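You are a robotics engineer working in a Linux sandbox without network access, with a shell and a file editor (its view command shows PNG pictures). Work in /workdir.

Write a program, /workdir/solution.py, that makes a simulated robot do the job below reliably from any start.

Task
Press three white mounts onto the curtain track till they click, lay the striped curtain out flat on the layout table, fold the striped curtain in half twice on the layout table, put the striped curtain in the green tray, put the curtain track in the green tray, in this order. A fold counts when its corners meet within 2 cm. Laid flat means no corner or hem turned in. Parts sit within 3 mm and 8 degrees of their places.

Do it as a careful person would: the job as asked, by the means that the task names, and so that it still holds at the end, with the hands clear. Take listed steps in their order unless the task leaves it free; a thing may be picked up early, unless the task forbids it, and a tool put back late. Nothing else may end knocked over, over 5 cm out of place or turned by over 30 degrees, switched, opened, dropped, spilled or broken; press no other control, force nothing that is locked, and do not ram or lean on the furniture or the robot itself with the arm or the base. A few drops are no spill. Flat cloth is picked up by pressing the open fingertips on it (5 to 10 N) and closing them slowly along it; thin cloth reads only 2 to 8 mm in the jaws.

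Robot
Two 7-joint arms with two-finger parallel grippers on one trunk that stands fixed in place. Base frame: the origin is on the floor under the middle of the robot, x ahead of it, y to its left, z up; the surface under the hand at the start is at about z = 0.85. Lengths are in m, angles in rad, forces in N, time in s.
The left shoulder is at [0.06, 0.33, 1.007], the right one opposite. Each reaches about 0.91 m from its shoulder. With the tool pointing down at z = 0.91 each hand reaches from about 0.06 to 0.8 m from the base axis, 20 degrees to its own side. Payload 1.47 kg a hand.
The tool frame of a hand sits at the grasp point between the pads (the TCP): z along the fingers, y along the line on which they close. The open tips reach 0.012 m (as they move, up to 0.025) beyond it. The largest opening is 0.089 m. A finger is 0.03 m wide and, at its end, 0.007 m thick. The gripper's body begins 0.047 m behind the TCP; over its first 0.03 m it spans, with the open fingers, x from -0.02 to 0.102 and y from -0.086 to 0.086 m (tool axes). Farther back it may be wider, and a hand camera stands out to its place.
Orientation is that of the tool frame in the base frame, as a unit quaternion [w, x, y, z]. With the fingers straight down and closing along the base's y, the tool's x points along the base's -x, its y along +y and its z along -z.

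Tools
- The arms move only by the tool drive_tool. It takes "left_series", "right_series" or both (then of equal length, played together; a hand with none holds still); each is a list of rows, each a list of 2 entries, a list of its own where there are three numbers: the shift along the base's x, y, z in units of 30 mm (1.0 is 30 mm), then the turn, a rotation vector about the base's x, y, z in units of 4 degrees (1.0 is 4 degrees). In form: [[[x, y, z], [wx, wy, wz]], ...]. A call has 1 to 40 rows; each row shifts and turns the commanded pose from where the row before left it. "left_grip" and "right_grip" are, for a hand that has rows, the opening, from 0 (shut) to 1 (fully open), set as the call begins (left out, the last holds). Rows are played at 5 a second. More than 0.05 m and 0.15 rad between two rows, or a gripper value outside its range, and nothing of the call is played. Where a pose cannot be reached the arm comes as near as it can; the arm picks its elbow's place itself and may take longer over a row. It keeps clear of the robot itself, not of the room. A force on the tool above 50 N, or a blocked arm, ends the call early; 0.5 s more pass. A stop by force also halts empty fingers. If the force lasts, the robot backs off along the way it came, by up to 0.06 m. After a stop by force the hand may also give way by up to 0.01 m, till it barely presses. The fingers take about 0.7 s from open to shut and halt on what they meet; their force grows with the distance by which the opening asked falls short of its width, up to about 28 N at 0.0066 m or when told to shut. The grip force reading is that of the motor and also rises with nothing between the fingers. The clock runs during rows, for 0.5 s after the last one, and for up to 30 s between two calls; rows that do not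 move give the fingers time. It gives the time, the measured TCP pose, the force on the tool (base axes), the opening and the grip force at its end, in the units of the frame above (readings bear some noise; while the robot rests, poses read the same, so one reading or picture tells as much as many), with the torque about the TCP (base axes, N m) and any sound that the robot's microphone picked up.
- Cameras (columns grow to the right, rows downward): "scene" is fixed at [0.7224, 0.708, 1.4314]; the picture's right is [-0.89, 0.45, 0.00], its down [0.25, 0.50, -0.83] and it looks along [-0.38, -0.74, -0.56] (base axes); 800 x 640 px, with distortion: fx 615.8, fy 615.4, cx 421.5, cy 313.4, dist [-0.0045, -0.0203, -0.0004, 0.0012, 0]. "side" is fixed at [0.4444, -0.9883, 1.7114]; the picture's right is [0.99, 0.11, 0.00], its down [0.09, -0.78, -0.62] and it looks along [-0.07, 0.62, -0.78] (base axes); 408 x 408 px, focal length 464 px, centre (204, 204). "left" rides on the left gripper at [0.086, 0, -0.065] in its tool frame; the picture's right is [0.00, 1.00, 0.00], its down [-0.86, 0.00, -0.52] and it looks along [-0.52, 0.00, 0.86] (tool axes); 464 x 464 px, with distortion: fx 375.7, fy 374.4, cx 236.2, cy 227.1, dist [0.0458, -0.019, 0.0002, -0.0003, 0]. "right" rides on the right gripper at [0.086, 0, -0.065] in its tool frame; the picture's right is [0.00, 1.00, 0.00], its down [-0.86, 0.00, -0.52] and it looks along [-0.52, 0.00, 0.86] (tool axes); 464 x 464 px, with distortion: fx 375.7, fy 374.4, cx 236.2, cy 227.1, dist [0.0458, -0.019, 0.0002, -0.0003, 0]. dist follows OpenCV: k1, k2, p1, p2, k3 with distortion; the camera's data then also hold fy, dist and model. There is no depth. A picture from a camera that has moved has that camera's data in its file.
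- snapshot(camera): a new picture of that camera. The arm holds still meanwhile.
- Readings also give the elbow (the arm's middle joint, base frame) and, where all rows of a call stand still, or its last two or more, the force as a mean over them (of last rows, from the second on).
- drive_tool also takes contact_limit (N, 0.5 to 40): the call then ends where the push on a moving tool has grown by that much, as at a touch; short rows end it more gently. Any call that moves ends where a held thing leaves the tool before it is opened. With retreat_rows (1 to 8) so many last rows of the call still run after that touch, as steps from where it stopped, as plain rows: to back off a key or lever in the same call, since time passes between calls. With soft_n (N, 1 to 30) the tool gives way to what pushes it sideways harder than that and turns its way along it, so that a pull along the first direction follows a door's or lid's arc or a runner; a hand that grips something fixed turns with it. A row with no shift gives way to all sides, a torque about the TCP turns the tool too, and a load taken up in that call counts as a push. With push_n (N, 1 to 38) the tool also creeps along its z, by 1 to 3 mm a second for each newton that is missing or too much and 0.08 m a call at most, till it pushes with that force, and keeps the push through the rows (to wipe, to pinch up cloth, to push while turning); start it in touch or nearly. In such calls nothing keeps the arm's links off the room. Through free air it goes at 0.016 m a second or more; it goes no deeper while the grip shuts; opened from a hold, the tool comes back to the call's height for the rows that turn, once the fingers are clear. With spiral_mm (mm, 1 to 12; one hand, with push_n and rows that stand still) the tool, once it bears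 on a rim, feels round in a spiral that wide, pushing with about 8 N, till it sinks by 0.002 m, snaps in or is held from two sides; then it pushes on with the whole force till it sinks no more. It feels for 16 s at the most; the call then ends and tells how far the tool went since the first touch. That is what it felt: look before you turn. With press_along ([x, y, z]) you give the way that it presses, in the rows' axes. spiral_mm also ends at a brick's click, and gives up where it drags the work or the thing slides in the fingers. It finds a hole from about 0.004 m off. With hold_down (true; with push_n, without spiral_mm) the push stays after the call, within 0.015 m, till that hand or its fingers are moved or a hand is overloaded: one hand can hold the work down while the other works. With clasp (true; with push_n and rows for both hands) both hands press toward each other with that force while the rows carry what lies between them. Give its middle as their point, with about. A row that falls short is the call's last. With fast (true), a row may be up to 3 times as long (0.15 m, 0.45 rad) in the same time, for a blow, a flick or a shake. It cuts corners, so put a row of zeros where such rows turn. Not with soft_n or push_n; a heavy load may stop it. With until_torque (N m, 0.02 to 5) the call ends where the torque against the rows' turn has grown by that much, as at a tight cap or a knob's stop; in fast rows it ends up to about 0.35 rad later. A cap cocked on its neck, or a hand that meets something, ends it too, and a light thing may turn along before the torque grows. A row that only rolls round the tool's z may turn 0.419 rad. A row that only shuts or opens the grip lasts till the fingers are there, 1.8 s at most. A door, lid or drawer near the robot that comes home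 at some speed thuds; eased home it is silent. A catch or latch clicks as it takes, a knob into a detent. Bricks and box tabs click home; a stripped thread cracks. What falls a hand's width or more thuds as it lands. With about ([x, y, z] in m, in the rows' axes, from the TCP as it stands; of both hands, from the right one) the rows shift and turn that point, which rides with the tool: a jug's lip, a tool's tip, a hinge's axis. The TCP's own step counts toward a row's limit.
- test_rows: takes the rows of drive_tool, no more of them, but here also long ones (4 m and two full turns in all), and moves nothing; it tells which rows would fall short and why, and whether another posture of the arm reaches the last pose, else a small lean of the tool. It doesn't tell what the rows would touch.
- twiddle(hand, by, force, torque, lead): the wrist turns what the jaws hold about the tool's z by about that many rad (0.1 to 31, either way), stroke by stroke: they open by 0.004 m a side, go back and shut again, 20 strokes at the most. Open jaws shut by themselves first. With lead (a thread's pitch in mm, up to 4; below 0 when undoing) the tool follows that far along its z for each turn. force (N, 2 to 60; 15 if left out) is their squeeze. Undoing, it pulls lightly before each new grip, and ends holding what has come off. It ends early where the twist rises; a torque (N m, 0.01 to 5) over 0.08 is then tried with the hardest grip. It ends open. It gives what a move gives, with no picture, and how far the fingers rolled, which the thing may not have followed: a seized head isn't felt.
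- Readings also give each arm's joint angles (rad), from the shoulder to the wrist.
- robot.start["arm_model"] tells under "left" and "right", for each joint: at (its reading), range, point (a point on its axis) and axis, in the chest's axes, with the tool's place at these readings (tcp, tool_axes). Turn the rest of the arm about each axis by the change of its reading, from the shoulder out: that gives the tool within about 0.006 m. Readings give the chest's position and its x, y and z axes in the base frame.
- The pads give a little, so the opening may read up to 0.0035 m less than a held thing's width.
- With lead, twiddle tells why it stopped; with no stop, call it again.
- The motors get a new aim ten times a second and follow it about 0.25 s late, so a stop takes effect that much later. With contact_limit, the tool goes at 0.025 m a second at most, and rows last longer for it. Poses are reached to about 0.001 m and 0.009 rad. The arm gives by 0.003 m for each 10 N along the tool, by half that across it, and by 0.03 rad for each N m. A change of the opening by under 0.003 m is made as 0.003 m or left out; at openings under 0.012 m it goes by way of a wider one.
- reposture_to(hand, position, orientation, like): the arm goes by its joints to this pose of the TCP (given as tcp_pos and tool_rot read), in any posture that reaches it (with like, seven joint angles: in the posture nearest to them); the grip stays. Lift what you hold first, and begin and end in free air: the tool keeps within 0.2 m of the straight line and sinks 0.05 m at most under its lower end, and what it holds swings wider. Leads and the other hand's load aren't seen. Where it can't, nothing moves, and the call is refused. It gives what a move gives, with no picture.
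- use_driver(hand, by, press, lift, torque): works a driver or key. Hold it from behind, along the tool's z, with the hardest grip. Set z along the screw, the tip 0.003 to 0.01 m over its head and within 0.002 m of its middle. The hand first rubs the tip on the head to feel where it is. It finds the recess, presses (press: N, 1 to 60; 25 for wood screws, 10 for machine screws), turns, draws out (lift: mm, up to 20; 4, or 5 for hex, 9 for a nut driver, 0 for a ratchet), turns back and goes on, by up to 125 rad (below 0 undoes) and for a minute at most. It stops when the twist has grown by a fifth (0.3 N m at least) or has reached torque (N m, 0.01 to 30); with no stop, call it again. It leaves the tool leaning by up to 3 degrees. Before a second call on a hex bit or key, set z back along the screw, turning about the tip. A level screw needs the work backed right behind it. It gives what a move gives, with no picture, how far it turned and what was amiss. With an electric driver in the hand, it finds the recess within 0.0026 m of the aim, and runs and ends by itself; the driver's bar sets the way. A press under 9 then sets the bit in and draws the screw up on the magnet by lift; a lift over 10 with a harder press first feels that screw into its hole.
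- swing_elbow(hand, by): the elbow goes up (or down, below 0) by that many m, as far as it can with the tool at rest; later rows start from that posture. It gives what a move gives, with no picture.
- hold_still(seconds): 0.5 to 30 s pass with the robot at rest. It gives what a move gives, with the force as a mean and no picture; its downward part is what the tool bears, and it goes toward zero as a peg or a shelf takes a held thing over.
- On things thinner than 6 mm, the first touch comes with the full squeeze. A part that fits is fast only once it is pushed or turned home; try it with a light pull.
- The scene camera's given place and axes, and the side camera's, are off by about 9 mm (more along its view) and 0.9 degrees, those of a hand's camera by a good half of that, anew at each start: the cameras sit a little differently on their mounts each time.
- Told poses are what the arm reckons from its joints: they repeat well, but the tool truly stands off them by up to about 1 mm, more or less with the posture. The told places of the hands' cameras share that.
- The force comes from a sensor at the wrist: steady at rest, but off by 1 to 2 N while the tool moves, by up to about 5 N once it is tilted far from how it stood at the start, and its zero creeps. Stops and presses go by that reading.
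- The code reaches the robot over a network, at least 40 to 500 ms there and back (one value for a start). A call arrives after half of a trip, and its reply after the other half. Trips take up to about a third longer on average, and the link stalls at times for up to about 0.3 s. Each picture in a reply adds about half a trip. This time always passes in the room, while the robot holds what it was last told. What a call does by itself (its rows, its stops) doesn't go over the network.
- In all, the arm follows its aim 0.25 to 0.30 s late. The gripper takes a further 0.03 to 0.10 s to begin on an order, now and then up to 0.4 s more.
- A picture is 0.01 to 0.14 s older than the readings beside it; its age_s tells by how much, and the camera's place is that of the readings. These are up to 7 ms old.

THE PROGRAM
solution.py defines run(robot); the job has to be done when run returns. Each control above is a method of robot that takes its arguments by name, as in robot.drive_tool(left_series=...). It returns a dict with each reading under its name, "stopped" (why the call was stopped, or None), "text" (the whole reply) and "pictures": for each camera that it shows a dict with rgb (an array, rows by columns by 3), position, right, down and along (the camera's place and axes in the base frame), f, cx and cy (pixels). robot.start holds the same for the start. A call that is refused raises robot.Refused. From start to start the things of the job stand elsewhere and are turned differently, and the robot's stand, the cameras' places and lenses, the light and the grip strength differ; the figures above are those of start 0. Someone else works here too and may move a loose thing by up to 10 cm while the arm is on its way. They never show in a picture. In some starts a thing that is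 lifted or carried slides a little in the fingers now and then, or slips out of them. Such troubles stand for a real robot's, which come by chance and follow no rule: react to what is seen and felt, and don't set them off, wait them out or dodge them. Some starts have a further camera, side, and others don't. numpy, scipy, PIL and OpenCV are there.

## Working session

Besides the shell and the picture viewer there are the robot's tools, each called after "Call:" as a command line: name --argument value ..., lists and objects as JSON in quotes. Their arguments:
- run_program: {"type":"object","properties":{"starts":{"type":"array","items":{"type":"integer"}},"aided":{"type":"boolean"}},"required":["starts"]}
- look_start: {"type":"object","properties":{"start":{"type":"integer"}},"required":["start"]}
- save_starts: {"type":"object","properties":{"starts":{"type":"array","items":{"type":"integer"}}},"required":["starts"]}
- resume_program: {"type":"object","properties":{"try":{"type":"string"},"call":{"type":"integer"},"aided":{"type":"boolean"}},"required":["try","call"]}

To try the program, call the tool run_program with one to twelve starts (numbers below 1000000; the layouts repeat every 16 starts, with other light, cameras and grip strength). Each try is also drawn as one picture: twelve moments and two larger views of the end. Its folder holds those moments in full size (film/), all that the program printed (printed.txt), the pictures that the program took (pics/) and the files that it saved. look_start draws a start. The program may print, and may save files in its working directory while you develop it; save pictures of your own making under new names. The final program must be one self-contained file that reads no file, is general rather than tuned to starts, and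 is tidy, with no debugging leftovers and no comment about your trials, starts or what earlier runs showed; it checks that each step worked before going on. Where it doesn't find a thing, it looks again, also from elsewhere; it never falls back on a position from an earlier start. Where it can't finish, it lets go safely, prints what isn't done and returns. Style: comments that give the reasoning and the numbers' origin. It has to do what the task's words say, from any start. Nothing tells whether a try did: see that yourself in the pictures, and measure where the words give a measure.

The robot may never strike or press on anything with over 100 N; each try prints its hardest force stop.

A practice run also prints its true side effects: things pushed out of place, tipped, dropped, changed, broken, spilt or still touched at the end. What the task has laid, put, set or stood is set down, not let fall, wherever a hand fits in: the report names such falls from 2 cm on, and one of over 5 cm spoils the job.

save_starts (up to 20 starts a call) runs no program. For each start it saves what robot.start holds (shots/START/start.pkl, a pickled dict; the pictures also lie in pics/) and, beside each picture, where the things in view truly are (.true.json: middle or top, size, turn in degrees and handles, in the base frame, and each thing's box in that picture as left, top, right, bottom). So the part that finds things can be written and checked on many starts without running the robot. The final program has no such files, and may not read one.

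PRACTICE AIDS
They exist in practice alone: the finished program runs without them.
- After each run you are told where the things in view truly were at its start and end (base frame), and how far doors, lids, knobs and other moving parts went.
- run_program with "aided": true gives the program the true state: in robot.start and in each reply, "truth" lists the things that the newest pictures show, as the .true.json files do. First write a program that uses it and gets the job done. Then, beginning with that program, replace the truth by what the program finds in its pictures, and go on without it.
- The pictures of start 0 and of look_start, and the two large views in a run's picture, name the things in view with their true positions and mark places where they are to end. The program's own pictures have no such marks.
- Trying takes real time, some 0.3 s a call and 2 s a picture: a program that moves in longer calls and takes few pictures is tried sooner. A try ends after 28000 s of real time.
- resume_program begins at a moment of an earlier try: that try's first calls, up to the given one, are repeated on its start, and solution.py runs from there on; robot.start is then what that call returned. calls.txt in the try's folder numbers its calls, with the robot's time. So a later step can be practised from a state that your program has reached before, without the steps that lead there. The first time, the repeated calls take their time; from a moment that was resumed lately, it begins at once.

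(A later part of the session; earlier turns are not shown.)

```bash
cd /workdir; cat prog/50_arms.py; cat dev/wrap.py dev/common.py dev/var23.py dev/var25.py dev/build.sh
```

```text
# ---------------------------------------------------------------------------------- moving

PARK = {hand: Pose([0.33, 0.45 * SIDE[hand], 1.1], PI) for hand in HANDS}
CLEAR = 0.965       # TCP height at which the fingertips pass over the heaped curtain (7 cm high)


def overhead(xy, z):
    """The pose whose camera, set at 0.54 rad to the fingers, looks straight down on xy."""
    return Pose([xy[0] - 0.04, xy[1], z], PI, (0.54, 0))


def drawn_in(hand, pose):
    """The pose brought nearer the shoulder if it is at the end of the reach, where an arm stalls."""
    return pose.shifted(min(reach_room(hand, pose) - 0.04, 0) * unit(azimuth(hand, pose.p)))


class Arms:
    """The robot, moved by poses instead of rows, with calibrated pictures."""

    def __init__(self, robot):
        self.robot, self.readings = robot, robot.start
        self.errors = {hand: np.zeros(6) for hand in HANDS}
        self.clicks = 0         # mounts heard to snap on, less those heard to pop off

    def call(self, control, **arguments):
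        """Work a control; returns why it was stopped, or None."""
        reply = getattr(self.robot, control)(**arguments)
        for line in reply['text'].splitlines():
            if 'heard:' in line:
                self.clicks += line.count('snap') - line.count('pop')
        self.readings = {**self.readings, **reply}
        return reply['stopped']

    def pose(self, hand):
        p = self.readings[f'{hand}_tcp_pos']
        axes = Rotation.from_quat(np.roll(self.readings[f'{hand}_tool_rot'], -1)).as_matrix()
        slant = max(norm(axes[:2, 2]), 1e-9)
        lean = axes[:2, 2] / slant * math.atan2(slant, -axes[2, 2])
        yaw = -heading((Pose(p, 0, lean).axes().T @ axes)[:, 0])
        # The last joint tells in which turn the yaw lies.
        rough = azimuth(hand, p) + SIDE[hand] * (self.readings[f'{hand}_joint angles'][6] + PI)
        return Pose(p, rough + wrap(yaw - rough), lean)

    def width(self, hand):
        return self.readings[f'{hand}_grip_width']

    def force(self, hand):
        return np.array(self.readings[f'{hand}_contact_force'])

    def holds(self, hand, least, most):
        return least < self.width(hand) < most and self.readings[f'{hand}_grip_force'] > 12

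    def look(self, hand):
        self.call('snapshot', camera=hand)
        return Picture(self.readings['pictures'][hand], self.pose(hand), self.width(hand),
                       self.errors[hand])

    def move(self, paths, opening=None, step=0.04, turn=0.13, rest=0, **options):
        """Lead one or both hands through their poses, in rows of at most `step` and `turn`,
        and add `rest` rows that stand still. Returns why it was stopped, or None."""
        legs = {hand: [self.pose(hand)] + (path if isinstance(path, list) else [path])
                for hand, path in paths.items()}
        rows = {hand: [] for hand in paths}
        for stage in zip(*(zip(poses, poses[1:]) for poses in legs.values())):
            count = math.ceil(max(max(norm(b.p - a.p) / step, 1e-6,
                                      math.hypot(b.yaw - a.yaw, norm(b.lean - a.lean)) / turn)
                                  for a, b in stage))
            for hand, (a, b) in zip(legs, stage):
                poses = [a.toward(b, i / count) for i in range(count + 1)]
                for old, new in zip(poses, poses[1:]):
                    spin = Rotation.from_matrix(new.axes() @ old.axes().T).as_rotvec(degrees=True)
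                    rows[hand].append([((new.p - old.p) / 0.03).tolist(), (spin / 4).tolist()])
        for hand in rows:
            rows[hand] += [[[0, 0, 0], [0, 0, 0]]] * rest
            if opening is not None:
                options[f'{hand}_grip'] = opening / OPEN
        for first in range(0, len(rows[hand]), 40):
            series = {f'{hand}_series': rows[hand][first:first + 40] for hand in rows}
            stopped = self.call('drive_tool', **series, **options)
            if stopped:
                return stopped
        return None

    def stay(self, hands, opening=None, rest=1, **options):
        """Work the jaws or press without moving."""
        return self.move({hand: [] for hand in hands}, opening, rest=rest, **options)

    def arrived(self, goals, within):
        return all(norm(self.pose(hand).p - goal.p) < within
                   and abs(wrap(self.pose(hand).yaw - goal.yaw)) < 0.1 for hand, goal in goals.items())

    def settle(self, goals, within):
        """Move to the goals and take out what the arms fall short by."""
        for _ in range(3):
            if self.arrived(goals, within):
                break
            self.move(goals, rest=1)
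        return self.arrived(goals, within)

    def rise(self, z=CLEAR):
        low = {hand: self.pose(hand).z(z) for hand in HANDS if self.pose(hand).p[2] < z - 0.005}
        if low:
            self.move(low)

    def travel(self, goals, opening=OPEN):
        """Take empty hands up, across and down to their goals; a hand without one makes room."""
        ends = {hand: legal(hand, goals.get(hand, PARK[hand])) for hand in HANDS}
        self.rise()
        paths = {}
        for hand, end in ends.items():
            end = end.z(max(end.p[2], CLEAR))
            paths[hand] = [drawn_in(hand, self.pose(hand).toward(end, t)) for t in (0.2, 0.6)] + [end]
        self.move(paths, opening, step=0.07, turn=0.28, rest=1, fast=True)
        for hand in HANDS:
            self.unwind(hand, ends[hand])
        return self.settle({hand: ends[hand] for hand in goals}, 0.004)

    def unwind(self, hand, pose):
        """Bring the elbow back above the line from shoulder to wrist. Left to itself it drifts
        round the shoulder, till it hangs low over the table or the first joint is at its limit."""
        if abs(self.readings[f'{hand}_joint angles'][2]) < 1.1:
            return
        # On the way the tool may sink by 0.05 m.
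        here, pose = self.pose(hand), pose.z(max(pose.p[2], CLEAR + 0.04))
        if here.p[2] < CLEAR + 0.035:
            self.move({hand: here.z(pose.p[2])})
        turn = azimuth(hand, pose.p)
        try:
            self.call('reposture_to', hand=hand, position=pose.p.tolist(),
                      orientation=np.roll(Rotation.from_matrix(pose.axes()).as_quat(), 1).tolist(),
                      like=[-SIDE[hand] * turn, 0, 0, 1.8, 0, 1.2, SIDE[hand] * (pose.yaw - turn) - PI])
        except self.robot.Refused:
            self.call('swing_elbow', hand=hand, by=0.15)

    def withdraw(self):
        """Set down whatever a hand still holds, and take both hands out of the way."""
        for hand in HANDS:
            if self.holds(hand, 0.0007, OPEN):
                self.move({hand: self.pose(hand).z(TABLE + TIP)}, contact_limit=4)
                self.stay([hand], self.width(hand) + 0.02)
        self.travel({})

    def calibrate(self):
        """Look at the bare middle of the table from several sides and heights."""
        shots = [(hand, self.look(hand)) for hand in HANDS]
        for view in (lambda side: Pose([0.5, 0.16 * side, 0.99], 0.0),
                     lambda side: Pose([0.52, 0.16 * side, 0.99], PI),
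                     lambda side: overhead((0.52, 0.2 * side), 1.25)):
            self.travel({hand: view(SIDE[hand]) for hand in HANDS})
            shots += [(hand, self.look(hand)) for hand in HANDS]
        self.errors = camera_errors(shots)

    def survey(self, attempt=0):
        """Three pictures that cover the table; each attempt takes them from other places."""
        x, y = [(0.5, 0.0), (0.58, 0.06), (0.44, -0.06)][attempt % 3]
        left, middle, right = (overhead((x, y + aside), 1.26) for aside in (0.32, 0, -0.32))
        self.travel({'left': left, 'right': middle})
        pictures = [self.look(hand) for hand in HANDS]
        self.travel({'left': left, 'right': right})
        return pictures + [self.look('right')]




# ======================= DEV WRAPPER (not part of the final program)
import os, time, traceback, builtins, functools
_LOG = open('log.txt', 'w')
START = int(os.getcwd().split('start')[-1]) if 'start' in os.getcwd() else 0
def log(*a):
    _LOG.write(' '.join(str(x) for x in a) + '\n'); _LOG.flush()
np.set_printoptions(precision=4, suppress=True, legacy='1.25')
class _Proxy:
    def __init__(s, r): s.r = r; s.start = r.start; s.Refused = r.Refused; s.n = 0; s.clock = r.start.get('clock', 0); s.truth = r.start.get('truth')
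    def __getattr__(s, name):
        def f(**kw):
            t = time.time(); r = getattr(s.r, name)(**kw); s.n += 1
            opts = {k: (round(v, 2) if isinstance(v, float) else v) for k, v in kw.items() if not k.endswith('series') and k not in ('position', 'orientation', 'like')}
            rows = [f'{k[0]}{len(v)}' for k, v in kw.items() if k.endswith('series')]
            extra = [l[:150] for l in r['text'].split('\n') if not l.startswith(('left', 'right', 'chest', 'clock', 'taken', 'stopped'))]
            line = f'[{s.n} {name[:5]} {" ".join(rows)} {opts} t={r.get("clock", s.clock):.0f} real {time.time() - t:.0f}] {(r["stopped"] or "")[:90]} {" ".join(extra)}'
            s.clock = r.get('clock', s.clock)
            if 'left_tcp_pos' in r:
                for h in HANDS:
                    if r[h + '_tcp_pos'][2] < 0.96 or r[h + '_grip_force'] > 5 or r['stopped']:
                        line += f' | {h[0]} {r[h + "_tcp_pos"]} F{r[h + "_contact_force"]} w{r[h + "_grip_width"]} gf{r[h + "_grip_force"]}'
            log(line)
            if 'left_elbow' in r and name != 'snapshot': log('   J', *[f"{h[0]} {np.round(r[h + '_joint angles'], 1).tolist()} e{np.round(r[h + '_elbow'], 2).tolist()}" for h in HANDS])
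            if r.get('truth'):
                s.truth = r['truth']
                for t in r['truth']:
                    if t['name'] == 'striped curtain': log('   T curtain', t['own_corners'], 'top', t['top_z'], 'open', t['lies_open'])
                log('   T', *[f"{t['name'][-5:]} {t['centre']} y{t.get('yaw')} t{t.get('tilt')};" for t in r['truth'] if t['name'] in ('track mount', 'curtain track')])
            return r
        return f
def _trace(cls, *names):
    for name in names:
        def deco(fn, name=name):
            @functools.wraps(fn)
            def g(*a, **k):
                log('>', name, *[x for x in a[1:] if isinstance(x, (str, int, float, Pose, Track))]); r = fn(*a, **k)
                if isinstance(r, (bool, Track, np.ndarray, tuple)) or cls is None: log('<', name, r)
                if isinstance(r, Scene): log('< scene', r.track, 'loose', [(m.head[:2].round(4).tolist(), *([] if m.upright() else [m.axis.round(2).tolist()])) for m in r.loose], 'bare', r.bare, 'edge', r.table.edge)
                if isinstance(r, Cloth):
                    q = r.quadrangle(); log('< cloth', 'flaw %.3f' % r.flaw(), 'rag %.3f' % q[1], 'box', q[0].round(3).tolist(), 'corners', [(c.xy.round(3).tolist(), int(c.taped), int(c.clear)) for c in r.corners()])
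                return r
            return g
        if cls is None: globals()[name] = deco(globals()[name])
        elif hasattr(cls, name): setattr(cls, name, deco(getattr(cls, name)))
def resumed(robot, name):
    import pickle
    errors, d = pickle.load(open(f'/workdir/runs/{name}/state.pkl', 'rb'))
    table = Table.__new__(Table); table.__dict__.update(d); table.plan = Plan.__new__(Plan); table.plan.__dict__.update(d['plan'])
    arms = Arms(robot); arms.errors = errors; arms.clicks = 3
    if 'left_tcp_pos' not in arms.readings: arms.call('hold_still', seconds=0.5)
    return arms, table
def counter():
    n = int(open('/workdir/dev/counter').read()); open('/workdir/dev/counter', 'w').write(str(n + 1)); return n
def see(arms, text=''):
    arms.call('snapshot', camera='scene')
    for t in arms.readings.get('truth') or []:
        if t['name'] == 'striped curtain': 
            c = np.array(t['own_corners']); print(text, (c * 1000).round().astype(int).tolist(), t['top_z'], t['lies_open'], 'gaps', [int(1000 * norm(c[i] - c[j])) for i in range(4) for j in range(i) if norm(c[i] - c[j]) < 0.1]); return c
#VARIANTS
_trace(TrackWork, 'survey', 'move_track', 'take', 'fit_one', 'stand_mount', 'seat', 'press', 'press_all', 'into_tray', 'right_mount')
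_trace(CurtainWork, 'look', 'pinch', 'drag', 'lay', 'fold', 'spread', 'tow', 'swivel', 'pull_aside', 'lay_flat', 'unfold')
_trace(None, 'find_stud', 'find_held_mount', 'find_tray')
_run = run
def run(robot):
    global PROXY
    PROXY = _Proxy(robot)
    try: _run(PROXY)
    except Exception: log(traceback.format_exc()); print(traceback.format_exc()[-300:])
    log('END cpu', time.process_time())
class Late(Exception): pass
def close(self, cloth, z):
    self.arms.travel({'left': overhead((cloth.centre[0] - 0.03, cloth.centre[1]), z)}); self.arms.look('left')
def cs():
    return np.array([t for t in PROXY.truth if t['name'] == 'striped curtain'][0]['own_corners'])
def gaps(name):
    if not PROXY.truth: return
    c = cs(); g = [int(1000 * norm(c[i] - c[j])) for i in range(4) for j in range(i) if norm(c[i] - c[j]) < 0.12]
    d = str(((c[1:] - c[0])[:, :2] * 1000).round().astype(int).tolist()).replace(' ', '')
    print(f'{name} {max(g) if len(g) == 6 else g}', d if len(g) == 6 else '', end='; '); log('GAPS', name, g, d); return g
_call = Arms.call
def call(self, *a, **k):
    if PROXY.clock > LIMIT: raise Late()
    return _call(self, *a, **k)
Arms.call = call
LIMIT = 300
for _n in ('drag', 'lay', 'swivel', 'unpinch'):
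    def _d(fn, n=_n):
        def g(*a, **k): print(n[0], end=''); return fn(*a, **k)
        return g
    setattr(CurtainWork, _n, _d(getattr(CurtainWork, _n)))
def quick_clear(arms, work):
    scene = work.survey(); edge = scene.table.edge
    for m in list(scene.loose):
        if m.head[0] < edge + 0.53 and abs(m.head[1]) < 0.3:
            ways = sorted(work.mount_grasps(scene, [m]), key=lambda w: w[0])
            if not ways: continue
            _, hand, _, yaw, pitch, shift, _ = ways[0]; g = legal(hand, m.grasp(yaw, pitch, shift))
            arms.travel({hand: g.drawn_back(0.06)}, 0.06); arms.move({hand: g}); arms.stay([hand], 0, rest=2)
            arms.move({hand: [g.z(0.97), legal(hand, g.at([edge - 0.06, 0.1 * SIDE[hand], 0.97]))]}, step=0.07, turn=0.28, fast=True); arms.stay([hand], 0.06)
            scene.loose.remove(m)
    for _ in range(3):
        o = scene.track.outline()
        if (o[:, 1] < -0.23).all() or (o[:, 0] > edge + 0.53).all(): break
        places = [Track(xy, angle) for xy in grid(np.arange(0.5, 0.75, 0.01), (-0.41,)) for angle in (PI / 2 - 0.2, PI / 2, PI / 2 + 0.2)]
        place = max(places, key=lambda place: min(scene.room(place.outline(), track=False), 0.06) - 0.01 * place.centre[0])
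        work.move_track(scene, place, detour=(-0.045, 0.28))
        scene = Scene(arms.survey(), work.first)
    return scene.table
exec(open('/workdir/dev/common.py').read())
def well_folded(self, cloth, folds):
    log('> checked', folds); close(self, cloth, 1.15 if folds == 1 else 1.07); gaps(f'F{folds}')
    return cloth.flaw(folds) < 0.05
CurtainWork.well_folded = well_folded
_lay_flat = CurtainWork.lay_flat
def lay_flat(self):
    global FORCED
    cloth = _lay_flat(self); print(' flaw %.3f' % cloth.flaw(), end='; ')
    if not FORCED and START % 3 == 0 and PROXY.clock < 330:
        FORCED = True; self.swivel(cloth); cloth = _lay_flat(self); print(' flaw %.3f' % cloth.flaw(), end='; ')
    return cloth
CurtainWork.lay_flat = lay_flat
_park = TrackWork.park_track
def park(self):
    table = _park(self); print('parked t%d;' % PROXY.clock, end=' ')
    d = dict(table.__dict__); d['plan'] = dict(d['plan'].__dict__)
    import pickle; pickle.dump((self.arms.errors, d), open('state.pkl', 'wb')); return table
TrackWork.park_track = park
_tow = CurtainWork.tow
def tow(self, *a): _tow(self, *a); gaps('tray')
CurtainWork.tow = tow
_main = run
def run(robot):
    global LIMIT, FORCED
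    LIMIT, FORCED = 540, False
    try: _main(robot)
    except Late: print('late')
exec(open('/workdir/dev/common.py').read())
def well_folded(self, cloth, folds):
    if folds == 2: log('> checked', folds); close(self, cloth, 1.07)
    gaps(f'F{folds}')
    return cloth.flaw(folds) < 0.05
CurtainWork.well_folded = well_folded
STARTS = list(range(56, 68))
def run(robot):
    global STEER, TOW, SQUARE, SHIFT, DRAW, TOW_HEIGHT, LIMIT
    K = STARTS.index(START)
    arms = Arms(robot); arms.calibrate(); work = TrackWork(arms); LIMIT = 160
    try:
        curtain = CurtainWork(arms, quick_clear(arms, work)); print('t%d;' % PROXY.clock, end=' '); LIMIT = 275
        d = dict(curtain.table.__dict__); d['plan'] = dict(d['plan'].__dict__)
        import pickle; pickle.dump((arms.errors, d), open('state.pkl', 'wb'))
        STEER, DRAW = ((True, 0.085), (True, 0.06), (False, 0.085))[K % 3]
        SQUARE, SHIFT = ((0, 0.003), (0.3, 0))[K // 3 % 2]
        TOW_HEIGHT = (0.1, 0.125)[K // 6]
        v = (int(STEER), DRAW, SQUARE, SHIFT, TOW_HEIGHT); print(*v, end=' '); log('VAR', *v)
        cloth = curtain.fold_twice(); print('t%d' % PROXY.clock, end='; ')
        curtain.tow(cloth, curtain.tray()); print('w%.1f' % 0, end=' '); gaps('tray'); cloth = curtain.look(); print('t%d' % PROXY.clock)
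    except GiveUp as t: print('Not done', t)
    except Late: return print('late')
#!/bin/bash
# usage: build.sh [variant file]
cd /workdir
python3 - "$1" <<'PY'
import sys, glob
s = ''.join(open(f).read() for f in sorted(glob.glob('prog/*.py')))
w = open('dev/wrap.py').read().replace('#VARIANTS', open(sys.argv[1]).read() if sys.argv[1] else '')
open('solution.py', 'w').write(s + w)
compile(s + w, 'solution.py', 'exec')
PY
python3 -m pyflakes solution.py 2>/dev/null | head
```

```bash
cd /workdir; cat prog/60_track.py
```

```text
# ---------------------------------------------------------------------------------- track and mounts

LIFT = 0.042        # clears mounts and track, yet a slip does no harm
TRACK_LIFT = 0.05   # the track's ends have to clear the tray's rim even if it sags in the jaws
JAWS = 0.042        # opening on the way down to a part: 8 mm of play a side or more
PITCHES = (0, -0.2, 0.2, -0.35, 0.35, -0.5, 0.5)    # tilting the fingers outward adds reach


def fingers(pose, opening=JAWS):
    """Points on the outline of the two fingertips."""
    return pose.drawn_back(-TIP).p[:2] + np.array(
        [side * (opening / 2 + out) * normal(unit(pose.yaw)) + along * FINGER / 2 * unit(pose.yaw)
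         for side in (-1, 1) for out in (-0.006, 0.008) for along in (-1, 0, 1)])


class Scene:
    """Track, mounts and free room, as one survey shows them."""

    def __init__(self, pictures, first=None, mistaken=()):
        self.table = table = Table(pictures)
        self.track = find_track(pictures, (0.55, 0.0), (0.38, 0.65))
        self.loose, self.bare = [], []
        if self.track is None:
            return
        plan, taken = table.plan, list(mistaken)
        for number in (-1, 0, 1):
            if has_mount(pictures, self.track.stud(number)):
                taken.append(self.track.stud(number))
            else:
                self.bare.append(number)
        for picture in pictures:
            for xy in find_mounts([picture], picture.position, 0.34):
                if all(norm(xy - other) > 0.015 for other in taken) and self.track.distance(xy) > 0.013 \
                        and xy[0] > table.edge:
                    taken.append(xy)
                    self.loose.append(Mount.resting(xy))
        away = lambda spots: np.min([norm(plan.xy - xy) for xy in spots], 0, initial=1) > 0.026
        cloth = (table.to_curtain == 0) | ((table.to_curtain < 0.035) & ~plan.wood & plan.seen & away(taken))
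        self.to_cloth = plan.distance(cloth) - plan.distance(~cloth)
        # Whatever else is white before anything has been touched is paint.
        self.paint = first.paint if first else \
            (plan.grey > 0.3) & away(taken) & (self.track.distance(plan.xy) > 0.02)
        if len(self.loose) < len(self.bare):
            unknown = (plan.grey > 0.5) & ~self.misleading(plan.xy, plan.xy) & away(taken) \
                & (table.clearance > 0.01) & (self.to_cloth > 0) & (plan.xy[..., 0] > table.edge)
            self.loose += self.toppled(pictures, plan.blurred(unknown, 0.006) > 0.3)

    def painted(self, xy):
        return self.table.plan.sample(self.paint, xy) > 0.5

    def misleading(self, ground, xy):
        return self.painted(ground) | (self.table.plan.sample(self.to_cloth, xy) < -0.01) \
            | (self.track.distance(xy) < TRACK_WIDTH / 2 + 0.001)

    def toppled(self, pictures, unknown):
        """As many mounts as are missing, from among the white patches that nothing explains."""
        fits = []
        for index in cv2.connectedComponentsWithStats(unknown.astype(np.uint8))[3][1:]:
            xy = self.table.plan.place(index[::-1])
            fits.append(max((inspect_mount(picture, xy, self.misleading) for picture in pictures
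                             if abs(picture.position[1] - xy[1]) < 0.27),
                            key=lambda fit: fit[0], default=(0, None)))
        fits.sort(key=lambda fit: -fit[0])
        return [mount for score, mount in fits[:len(self.bare) - len(self.loose)] if score > 0.52]

    def room(self, points, mount=None, track=True):
        """The least distance of the points from anything but that mount (and the track)."""
        gaps = [self.table.room(points), self.table.plan.sample(self.to_cloth, points).min()]
        gaps += [norm(points - other.head[:2]).min() - (0.013 if other.upright() else 0.02)
                 for other in self.loose if other is not mount]
        if track:
            gaps.append(self.track.distance(points).min() - TRACK_WIDTH / 2 - 0.002)
        return min(gaps)

    def way(self, start, end):
        """A point by way of which something carried low gets round the curtain."""
        def cost(via):
            line = np.concatenate([np.linspace(start, via, 20), np.linspace(via, end, 20)])
            gap = self.table.plan.sample(self.to_cloth, line)
            return norm(via - start) + norm(end - via) + np.maximum(0.06 - gap, 0).sum()
        return min([(start + end) / 2] + grid(np.arange(0.4, 0.65, 0.04), np.arange(-0.2, 0.4, 0.04)),
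                   key=cost)


class TrackWork:
    """Everything that is done with the track and its mounts."""

    def __init__(self, arms):
        self.arms = arms
        self.first = None       # the scene before anything was touched
        self.mistaken = []      # spots that looked like a mount only from afar
        self.misses = 0         # grasps in a row that failed; the next is then made another way

    def survey(self):
        """A scene with the track and all three mounts in it, or as many as can be found."""
        scenes = []
        for attempt in range(3):
            scene = Scene(self.arms.survey(attempt), self.first, self.mistaken)
            if scene.track:
                self.first = self.first or scene
                scenes.append(scene)
                if len(scene.loose) >= len(scene.bare):
                    break
        if not scenes:
            raise GiveUp('the track is nowhere to be seen')
        return max(scenes, key=lambda scene: len(scene.loose) - len(scene.bare))

    def fit_mounts(self):
        for _ in range(24):
            scene = self.survey()
            if not scene.bare and self.arms.clicks >= 3:
                return scene
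            if not self.workable(scene.track):
                self.move_track(scene, self.work_place(scene))
            elif not scene.bare:
                self.press_all(scene.track)
            elif scene.loose:
                self.fit_one(scene)
            elif self.mistaken:
                self.mistaken = []
            else:
                CurtainWork(self.arms, scene.table).pull_aside(scene.track)     # it may hide a mount
        raise GiveUp('not all mounts have clicked')

    @staticmethod
    def workable(track, spare=0.008):
        """Whether either hand gets above every stud with its fingers upright."""
        return all(reach_room(hand, Pose(at_height(track.stud(number), 0.93), 0)) > spare
                   for hand in HANDS for number in (-1, 1))

    def work_place(self, scene):
        places = [Track(xy, angle) for xy in grid(np.arange(0.38, 0.6, 0.02), np.arange(-0.12, 0.1, 0.03))
                  for angle in np.arange(0, PI, PI / 12)]
        return max((place for place in places if self.workable(place, 0.02)),
                   key=lambda place: min(scene.room(place.outline(), track=False), 0.06)
                   - 0.01 * norm(place.centre - scene.track.centre))

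    def choose(self, ways, what):
        """The cheapest of these ways, or after misses one further down the list."""
        ways = sorted(ways, key=lambda way: way[0])
        if not ways:
            raise GiveUp(f'{what} is out of reach')
        return ways[3 * self.misses % len(ways)]

    # -- carrying

    def take(self, hand, pose, width, opening=JAWS):
        """Go down round a part and shut the jaws; True if they hold something of that width.
        Cloth that is caught with it does not show in the width, but pulls at the hand."""
        arms = self.arms
        arms.settle({hand: pose.drawn_back(0.035)}, 0.001)
        if not arms.move({hand: pose}, opening, contact_limit=6):
            arms.stay([hand], 0, rest=2)
            if arms.holds(hand, width - 0.002, width + 0.001) and norm(arms.force(hand)[:2]) < 7:
                self.misses = 0
                return True
        self.misses += 1
        self.let_go(hand)
        return False

    def carry(self, hand, path, width):
        """False if the part has slipped out on the way."""
        self.arms.move({hand: path}, step=0.03, rest=1)
        return self.arms.holds(hand, width - 0.003, width + 0.003)

    def put_down(self, hand, pose):
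        """Lower what the hand holds till it stands, let go and lift the hand clear."""
        self.arms.move({hand: pose.up(0.012)})
        self.arms.move({hand: pose.up(-0.008)}, contact_limit=4)
        self.let_go(hand)

    def let_go(self, hand):
        self.arms.stay([hand], min(self.arms.width(hand) + 0.014, JAWS))
        self.arms.move({hand: self.arms.pose(hand).drawn_back(0.05)})

    # -- the track

    @staticmethod
    def track_grasp(centre, offset, yaw, pitch, roll=0.0):
        """A pose across the track, with the lowest corner of a fingertip 3 mm above the table."""
        tip = at_height(centre + offset * unit(yaw), TABLE + 0.0035 + FINGER / 2 * abs(pitch) + 0.016 * abs(roll))
        return Pose(tip, yaw, pitch * unit(yaw) + roll * normal(unit(yaw))).drawn_back(TIP)

    def track_grasps(self, scene, place, floor, detour):
        """All ways (cost, hand, yaw, offset, pitch, roll, pose at the end) to move the track there."""
        # Clear of the studs, and as near the middle as may be, so that it hangs level.
        offsets = [way * offset for offset in (0.038, 0.075, 0.146) for way in (-1, 1)]
        yaws = (scene.track.angle, scene.track.angle + PI)
        for hand, yaw, offset, pitch, roll in product(HANDS, yaws, offsets, PITCHES, (0, -0.15, 0.15)):
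            grasp = legal(hand, self.track_grasp(scene.track.centre, offset, yaw, pitch, roll))
            for turned in (place.angle, place.angle + PI):
                end = legal(hand, self.track_grasp(place.centre, offset, turned, pitch).up(floor - TABLE))
                if feasible(hand, grasp.up(LIFT), end.up(LIFT), end.up(LIFT).shifted(detour)):
                    cramped = max(0.01 - scene.room(fingers(grasp), track=False), 0)
                    cost = 10 * abs(offset) + abs(pitch) + 5 * abs(roll) + 100 * cramped \
                        + 0.1 * abs(end.yaw - grasp.yaw)
                    yield cost, hand, yaw, offset, pitch, roll, end

    def move_track(self, scene, place, floor=TABLE, detour=(0, 0)):
        """Try once to move the track to a place, coming in from `detour` off it. The next look
        tells whether that worked."""
        arms = self.arms
        _, hand, yaw, offset, pitch, roll, end = self.choose(
            self.track_grasps(scene, place, floor, detour), 'the track')
        grasp = legal(hand, self.track_grasp(scene.track.centre, offset, yaw, pitch, roll))
        arms.travel({hand: grasp.drawn_back(0.08)}, JAWS)
        guess = Track(scene.track.centre + np.clip(offset, -0.075, 0.075) * unit(yaw), yaw)
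        stretch = fit_track_edges([arms.look(hand)], guess, 0.022)
        if stretch is None:
            self.misses += 1
            return
        grasp = grasp.at(grasp.p + at_height(stretch.centre - guess.centre, 0))
        path = [pose.z(grasp.p[2] + TRACK_LIFT) for pose in (grasp, end.shifted(detour), end)]
        if self.take(hand, grasp, TRACK_WIDTH, 0.032 if roll else JAWS) and self.carry(hand, path, TRACK_WIDTH):
            self.put_down(hand, end)

    def park_track(self):
        """Get the finished track out of the curtain's way, beyond the tray; returns the table."""
        for _ in range(8):
            scene = self.fit_mounts()
            if scene.track.outline()[:, 1].max() < -0.23:
                return scene.table
            places = [Track(xy, angle) for xy in grid(np.arange(0.5, 0.75, 0.01), (-0.41,))
                      for angle in (PI / 2 - 0.2, PI / 2, PI / 2 + 0.2)]
            place = max(places, key=lambda place: min(scene.room(place.outline(), track=False), 0.06)
                        - 0.01 * place.centre[0])
            self.move_track(scene, place, detour=(-0.045, 0.28))       # round the tray's corner
        raise GiveUp('the track could not be moved out of the way')

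    def into_tray(self, tray):
        """Lay the track along the left wall of the tray, beside the curtain."""
        place = Track(tray.across(0.094), tray.angle)
        for _ in range(8):
            scene = Scene(look_at_tray(self.arms), self.first)
            if scene.track is None:
                scene = self.survey()
            if tray.holds(scene.track.outline()):
                return
            self.move_track(scene, place, TRAY_FLOOR)
        raise GiveUp('the track is not in the tray')

    # -- mounts

    @staticmethod
    def mount_grasps(scene, mounts):
        """All ways (cost, hand, mount, yaw, pitch, shift, room for the fingers) to take one of these."""
        for mount in mounts:
            yaws, pitches, shifts, best = np.arange(0, 2 * PI, PI / 12), PITCHES, (0, -0.008, 0.008), 0
            if mount.on_side():     # the fingers should point at its foot, to be tilted back later
                yaws, shifts, best = (heading(-mount.axis), heading(mount.axis)), (0,), 0.35
            elif not mount.upright():
                pitches, shifts, best = (0.2,), (0,), 0.2
            for yaw, pitch, shift in product(yaws, pitches, shifts):
                pose = mount.grasp(yaw, pitch, shift)
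                room = scene.room(fingers(pose), mount)
                for hand in HANDS:
                    if feasible(hand, pose.up(LIFT)):
                        cost = 2 * abs(pitch - best) + 40 * abs(shift) + 100 * max(0.012 - room, 0) \
                            + norm(mount.head[:2] - SHOULDER[hand][:2]) - 0.1 * yaw_room(hand, pose) \
                            + 5 * (mount.axis[:2] @ unit(yaw) > 0.5)
                        yield cost, hand, mount, yaw, pitch, shift, room

    def fit_one(self, scene):
        """Try once to fit a mount, or first to stand it where it can be taken upright."""
        arms, mounts, looks = self.arms, scene.loose, []
        for _ in range(3):
            ways = list(self.mount_grasps(scene, mounts))
            if not ways:
                return self.fetch(mounts[0])
            _, hand, mount, yaw, pitch, shift, room = self.choose(ways, 'a mount')
            if room < 0.002 and scene.track.distance(mount.head[:2]) < 0.045:
                return self.move_track(scene, self.work_place(scene))
            arms.travel({hand: mount.grasp(yaw, pitch, shift).drawn_back(0.055)}, JAWS)
            # Paint behind it may spoil one view, so the look that fits best counts.
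            looks.append(inspect_mount(arms.look(hand), mount.head, scene.misleading))
            score, seen = max(looks, key=lambda look: look[0])
            if score < 0.5:
                return self.mistaken.append(mount.head[:2])
            if seen.axis @ mount.axis > 0.9:
                break
            scene.loose[scene.loose.index(mount)], mounts = seen, [seen]
        else:
            return None
        if seen.on_side():
            yaw += wrap(heading(seen.axis) - heading(mount.axis))
        if not self.take(hand, legal(hand, seen.grasp(yaw, pitch, shift)), MOUNT_HEAD):
            return None
        mount.head, mount.axis, grasp = seen.head, seen.axis, arms.pose(hand)
        if not (seen.upright() and pitch == 0 and self.seat(scene, hand, mount, grasp)) \
                and arms.holds(hand, MOUNT_HEAD - 0.004, MOUNT_HEAD + 0.004):
            self.stand_mount(scene, hand, mount, grasp)
        return None

    def fetch(self, mount):
        """Slide a mount that has rolled far off nearer, with the fingers slanted outward."""
        arms, hand = self.arms, 'left' if mount.head[1] > 0 else 'right'
        yaw = azimuth(hand, mount.head) + PI
        grasps = [legal(hand, mount.grasp(yaw, -pitch)) for pitch in np.arange(0.3, 1.05, 0.1)]
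        grasp = next((grasp for grasp in grasps if feasible(hand, grasp)), None)
        if grasp is None:
            raise GiveUp('a mount is out of reach')
        arms.travel({hand: grasp.drawn_back(0.07)}, 0.06)
        arms.move({hand: grasp}, contact_limit=6)
        arms.stay([hand], 0, rest=2)
        if arms.holds(hand, 0.012, 0.035):
            arms.move({hand: grasp.shifted(0.12 * unit(yaw))}, contact_limit=6)
        self.let_go(hand)

    def stand_mount(self, scene, hand, mount, grasp):
        """Set the held mount on a free spot where it is easy to take. One that has toppled is
        tilted back by 1 rad or more on the way, and drops onto its foot (or side) from there."""
        here = self.arms.pose(hand)
        behind = np.array([0, 0] if mount.upright() else [0, 0.05, 0.1])[:, None]   # room for the hand
        spot = max(grid(np.arange(0.5, 0.68, 0.02), np.arange(-0.1, 0.3, 0.02) * SIDE[hand]),
                   key=lambda xy: min(scene.room(xy - behind * unit(azimuth(hand, xy)), mount), 0.06)
                   + min(reach_room(hand, Pose(at_height(xy, 0.93), 0)), 0.04)
                   - 0.02 * norm(xy - here.p[:2]) - 0.03 * scene.painted(ring(xy, 0.015)).mean())
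        end = here.at(at_height(spot, grasp.p[2]))
        if mount.axis[:2] @ unit(grasp.yaw) > 0.5:      # could only be taken the wrong way round
            end = replace(end, yaw=azimuth(hand, spot) + SIDE[hand] * PI / 2)
        elif not mount.upright():
            pitch = max(grasp.lean @ unit(grasp.yaw) - ON_SIDE, -1.0)
            end = pitched(Mount.resting(spot).head, azimuth(hand, spot) + PI, pitch, norm(mount.head - grasp.p))
        end = legal(hand, end)
        if self.carry(hand, [here.z(grasp.p[2] + LIFT), end.up(LIFT)], MOUNT_HEAD):
            self.put_down(hand, end)

    def seat(self, scene, hand, mount, grasp):
        """Put the held mount on a bare stud and press it; False if the hand still has it."""
        arms, track = self.arms, scene.track
        # The jaws centre the mount between them; along their width it stays where it stood.
        offset = (grasp.p - mount.head)[:2] @ unit(grasp.yaw)
        below_tcp = grasp.p[2] - TABLE - MOUNT_HEIGHT
        dot = find_held_mount(arms.look(hand), below_tcp, abs(offset) + 0.005)
        # Hover across the track and 25 mm past the stud, so that the camera sees it.
        hovers = [(number, legal(hand, Pose(at_height(track.stud(number) + (0.025 + offset) * unit(yaw),
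                                                      grasp.p[2] + LIFT), yaw)))
                  for number in scene.bare for yaw in (track.angle - PI / 2, track.angle + PI / 2)]
        number, hover = max(hovers, key=lambda way: min(yaw_room(hand, way[1]), 0.8)
                            + min(reach_room(hand, way[1]), 0.02) * 30
                            - 0.05 * abs(way[1].yaw - grasp.yaw))
        via = grasp.toward(hover, 0.5).at(at_height(scene.way(grasp.p[:2], hover.p[:2]), hover.p[2]))
        if not (self.carry(hand, [grasp.up(LIFT), via, hover], MOUNT_HEAD) and arms.settle({hand: hover}, 0.003)):
            return False
        picture = arms.look(hand)
        stud, dot_now = find_stud(picture, track, number), find_held_mount(picture, below_tcp, 0.02)
        # If the mount has slid in the jaws, one picture cannot tell which way.
        slid = dot is not None and (dot_now is None or norm(dot_now - dot) > 0.0035)
        if stud is None or slid:
            return False
        home = hover.at(at_height(stud + offset * unit(hover.yaw), grasp.p[2] + TRACK_TOP - TABLE))
        start = home.up(STUD_HEIGHT + 0.003)
        if not self.carry(hand, [home.z(hover.p[2]), start], MOUNT_HEAD) or arms.force(hand)[2] > 5:
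            return False
        arms.settle({hand: start}, 0.0004)
        if not (arms.arrived({hand: start}, 0.0015) and self.press(hand, home)):
            return False
        self.let_go(hand)
        return True

    def press(self, hand, home):
        """Press the held mount till it clicks; True if it has gone down over the stud."""
        arms, clicks = self.arms, self.arms.clicks
        down = lambda: arms.pose(hand).p[2] < home.p[2] + 0.003
        arms.move({hand: home.up(0.001)}, contact_limit=4)
        if not down():      # it bears on the stud's top or chamfer
            arms.stay([hand], push_n=25, spiral_mm=4)
        for force in (25, 35):
            if arms.clicks == clicks and down():
                arms.stay([hand], rest=5, push_n=force)
        return arms.holds(hand, MOUNT_HEAD - 0.004, MOUNT_HEAD + 0.004) and (arms.clicks > clicks or down())

    def press_all(self, track):
        """Press the mounts that sit on the studs with shut fingertips till all have clicked."""
        arms = self.arms
        for number in (-1, 0, 1):
            if arms.clicks < 3:
                hand = 'left' if track.stud(number)[1] > 0 else 'right'
                top = Pose(at_height(track.stud(number), TRACK_TOP + MOUNT_HEIGHT + TIP), PI)
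                arms.travel({hand: top.up(0.015)}, 0)
                arms.move({hand: legal(hand, top)}, contact_limit=4)
                arms.stay([hand], rest=5, push_n=30)
        arms.clicks = max(arms.clicks, 3)       # what takes 30 N without a sound is home already


def look_at_tray(arms):
    arms.travel({'right': overhead((0.48, -0.46), 1.3)})
    return [arms.look('right')]
```

```bash
cd /workdir/dev; cat f6.py; python3 f6.py 074; python3 f6.py 069; python3 f6.py 067;  python3 f6.py 066
```

```text
# table of F2 results: f6.py 065 066
import sys, re, ast, glob, numpy as np
np.set_printoptions(legacy='1.25')
for run in sys.argv[1:]:
  for f in sorted(glob.glob(f'/workdir/runs/{run}_start*/log.txt')):
    var = ([l.strip()[4:] for l in open(f) if l.startswith('VAR')] + [''])[0]
    k = 0; on = False; rec = []
    for l in open(f):
        if l.startswith('> fold '): k += 1; on = True; rec.append(dict(first=None, hang=None, last=None, tries=0, w=None, ws=[]))
        elif l.startswith('> look'): on = False
        if not on: continue
        r = rec[-1]
        if l.startswith('['): cur = {h: (np.array(ast.literal_eval(p)) * 1000 - (0, 0, 875), round(float(w) * 1000, 1)) for h, p, w in re.findall(r'\| ([lr]) (\[[^\]]*\]) F\[[^\]]*\] w([\d.]+)', l)}; line = l
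        if l.startswith('   T curtain'):
            c = np.array(ast.literal_eval(l[l.index('[['):l.index(']]') + 2])) * 1000 - (0, 0, 850)
            if r['first'] is None: r['first'] = c
            if len(cur) == 2 and all(w < 12 for _, w in cur.values()) and 5 < max(p[2] for p, _ in cur.values()) < 16 and 'push_n' not in line and r['hang'] is None: r['ws'].append([w for _, w in cur.values()])
            if c[:, 2].max() < 0 and c[:, 2].min() < -15: r['hang'] = c; r['w'] = [w for _, w in cur.values()]
            r['last'] = c
    I = lambda v: str(np.round(v).astype(int).tolist()).replace(' ', '')
    for i, r in enumerate(rec):
        c0, h, c = r['first'], r['hang'], r['last']
        if h is None or np.linalg.norm(c0[0] - c0[1]) > 60 or np.linalg.norm(c0[0] - c0[3]) < 200: continue
        mp = max(np.linalg.norm(c[i] - c[j]) for i in range(4) for j in range(i))
        print(f.split('/')[-2].replace('_start', '.'), var[:26].ljust(26), 'F1 10', I((c0[1] - c0[0])[:2]), '23', I((c0[2] - c0[3])[:2]), 'w', str(r['ws']).replace(' ', ''), 'hang z', I(h[1:, 2] - h[0, 2]), 'end x', I(c[1:, 0] - c[0, 0]), 'y', I(c[1:, 1] - c[0, 1]), 'max %d' % mp)
074.56 1 0.085 0 0.003 0.1        F1 10 [-1,-13] 23 [1,-4] w [[2.7,3.1]] hang z [19,2,-2] end x [-6,-3,3] y [-15,-5,2] max 19
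074.58 0 0.085 0 0.003 0.1        F1 10 [-2,-8] 23 [-1,-2] w [[3.5,2.9]] hang z [17,2,-4] end x [14,4,-4] y [-9,-5,2] max 21
074.59 1 0.085 0.3 0 0.1          F1 10 [-3,-12] 23 [-1,-7] w [[3.9,3.1]] hang z [17,-1,-3] end x [-8,-7,1] y [-14,-5,3] max 19
074.60 1 0.06 0.3 0 0.1           F1 10 [-1,-13] 23 [1,-9] w [[2.5,2.8]] hang z [17,1,-2] end x [-7,-4,4] y [-14,-6,3] max 20
074.61 0 0.085 0.3 0 0.1          F1 10 [-8,-13] 23 [-2,-6] w [[3.1,3.1]] hang z [15,-2,-3] end x [15,8,-1] y [-7,-18,-7] max 19
074.62 1 0.085 0 0.003 0.125      F1 10 [-3,-13] 23 [1,-5] w [[2.7,3.6]] hang z [18,1,-3] end x [-7,-6,1] y [-15,-4,3] max 20
074.63 1 0.06 0 0.003 0.125       F1 10 [9,-6] 23 [-1,0] w [[3.2,3.2]] hang z [18,13,2] end x [-1,-16,-5] y [-15,-16,-2] max 24
074.64 0 0.085 0 0.003 0.125      F1 10 [-2,-12] 23 [1,-6] w [[3.6,3.2]] hang z [15,-1,-3] end x [14,6,-2] y [-7,0,4] max 19
074.65 1 0.085 0.3 0 0.125        F1 10 [0,-13] 23 [0,-5] w [[2.7,3.5]] hang z [18,0,-1] end x [-8,-5,3] y [-14,-3,2] max 19
074.66 1 0.06 0.3 0 0.125         F1 10 [-4,-11] 23 [3,-3] w [[4.4,3.1]] hang z [16,-2,-6] end x [-6,-3,2] y [-13,-4,6] max 20
069.44                            F1 10 [-4,-13] 23 [1,-5] w [[3.2,3.2]] hang z [17,2,-2] end x [-7,-8,1] y [-16,-9,1] max 18
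069.45                            F1 10 [-9,-11] 23 [3,-5] w [[2.3,2.7]] hang z [19,-2,-4] end x [-11,-13,-2] y [-15,-10,4] max 21
069.46                            F1 10 [-3,-9] 23 [-1,-2] w [[9.2,3.2]] hang z [15,-1,-5] end x [-7,-20,-11] y [-12,-3,4] max 23
069.47                            F1 10 [1,-10] 23 [-2,-1] w [[3.6,3.3]] hang z [20,0,-1] end x [-4,-3,3] y [-15,-5,1] max 18
069.48                            F1 10 [-2,1] 23 [5,3] w [[2.9,2.9]] hang z [-6,-3,9] end x [5,4,-9] y [11,8,-1] max 18
069.49                            F1 10 [-1,-11] 23 [1,-2] w [[2.7,3.2]] hang z [17,3,-3] end x [-7,10,3] y [-17,-6,4] max 23
069.50                            F1 10 [-3,-11] 23 [5,-4] w [[2.9,3.2]] hang z [14,-1,-5] end x [-7,1,1] y [-12,-3,5] max 18
069.51                            F1 10 [3,2] 23 [4,1] w [] hang z [-13,-14,1] end x [17,14,2] y [13,15,5] max 21
069.52                            F1 10 [-3,-12] 23 [0,-6] w [[9.5,3.1]] hang z [18,0,-4] end x [-8,7,13] y [-15,-3,5] max 29
069.54                            F1 10 [-2,-1] 23 [6,11] w [[4.7,3.1]] hang z [-2,9,24] end x [0,-14,-19] y [2,-8,-20] max 29
069.55                            F1 10 [-6,-13] 23 [1,-6] w [[2.9,2.9]] hang z [17,-1,-5] end x [-9,-9,-1] y [-14,-3,5] max 24
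067.32 0.058 (-0.2, 0) 1          F1 10 [-2,-15] 23 [-1,-8] w [[3.6,3.1]] hang z [16,2,-1] end x [-3,-3,4] y [-14,-6,2] max 17
067.33 0.05 (-0.2, 0.2) 1         F1 10 [-6,-15] 23 [0,-13] w [[7.6,3.2]] hang z [19,0,-1] end x [-4,11,19] y [-15,-8,1] max 28
067.34 0.068 (-0.2, 0.2) 1        F1 10 [-2,-3] 23 [2,0] w [[2.7,2.7]] hang z [13,18,21] end x [-7,-23,-17] y [-10,-33,-36] max 40
067.36 0.058 (-0.2, 0) 1          F1 10 [-3,-10] 23 [-2,-12] w [[3.6,2.9]] hang z [15,0,-1] end x [-6,-3,3] y [-12,-4,0] max 15
067.38 0.068 (-0.2, 0.2) 1        F1 10 [-4,-13] 23 [-2,-16] w [[2.7,2.7]] hang z [15,-3,-1] end x [-9,-10,2] y [-12,-1,2] max 18
067.40 0.058 (-0.2, 0) 1          F1 10 [-2,-11] 23 [-3,-11] w [[3.5,3.2]] hang z [16,-3,-2] end x [-5,-2,3] y [-13,0,2] max 18
067.41 0.05 (-0.2, 0.2) 1         F1 10 [-3,-12] 23 [-3,-12] w [[2.3,3.2]] hang z [15,16,-2] end x [-2,39,17] y [-14,-17,1] max 42
067.42 0.068 (-0.2, 0.2) 1        F1 10 [-1,-14] 23 [1,-8] w [[2.4,2.8]] hang z [19,16,2] end x [-4,-13,5] y [-14,-23,-2] max 27
067.43 0.058 (-0.25, 0.25) 0      F1 10 [-8,-11] 23 [-4,-14] w [[3.5,3.2]] hang z [16,-3,-5] end x [-8,2,4] y [-11,-3,5] max 21
066.14 0.038 -0.3 0               F1 10 [0,-14] 23 [-2,-9] w [[2.0,2.4],[2.0,2.9]] hang z [11,24,25] end x [5,-15,-4] y [-7,-27,-25] max 30
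066.17 0.038 -0.3 0.005           F1 10 [-4,-11] 23 [-2,-11] w [[2.0,2.0],[2.0,3.3]] hang z [16,30,28] end x [-5,-22,-8] y [-12,-35,-31] max 41
066.18 0.058 -0.2 0.005           F1 10 [-3,-12] 23 [3,-8] w [[3.3,3.3]] hang z [16,12,11] end x [-7,-9,-5] y [-15,-19,-12] max 21
066.20 0.038 -0.3 0               F1 10 [-3,-13] 23 [1,-8] w [[1.9,1.9],[1.9,1.9],[1.9,2.7]] hang z [16,48,28] end x [-4,-39,-18] y [-13,-61,-29] max 72
066.22 0.038 0 0.005              F1 10 [-2,-15] 23 [-1,-12] w [[2.1,2.1],[2.1,10.1],[2.1,3.2]] hang z [17,45,43] end x [-8,-38,-31] y [-17,-54,-46] max 66
066.24 0.038 -0.3 0.005           F1 10 [4,-17] 23 [-3,-10] w [[1.9,1.9],[1.9,1.9],[1.9,3.3]] hang z [20,33,33] end x [1,-30,-15] y [-14,-37,-34] max 47
066.25 0.058 -0.2 0.005           F1 10 [-6,-10] 23 [1,-7] w [[8.5,2.8]] hang z [25,17,13] end x [-12,10,0] y [-20,-23,-14] max 25
066.26 0.038 -0.3 0               F1 10 [-3,-14] 23 [4,-6] w [[2.1,2.1]] hang z [18,34,30] end x [-6,-22,-14] y [-14,-36,-30] max 42
066.7 0.038 -0.3 0.005           F1 10 [-3,-14] 23 [-1,-13] w [[2.4,2.4],[2.4,2.8]] hang z [15,14,-3] end x [-2,-8,13] y [-9,-16,4] max 29
```

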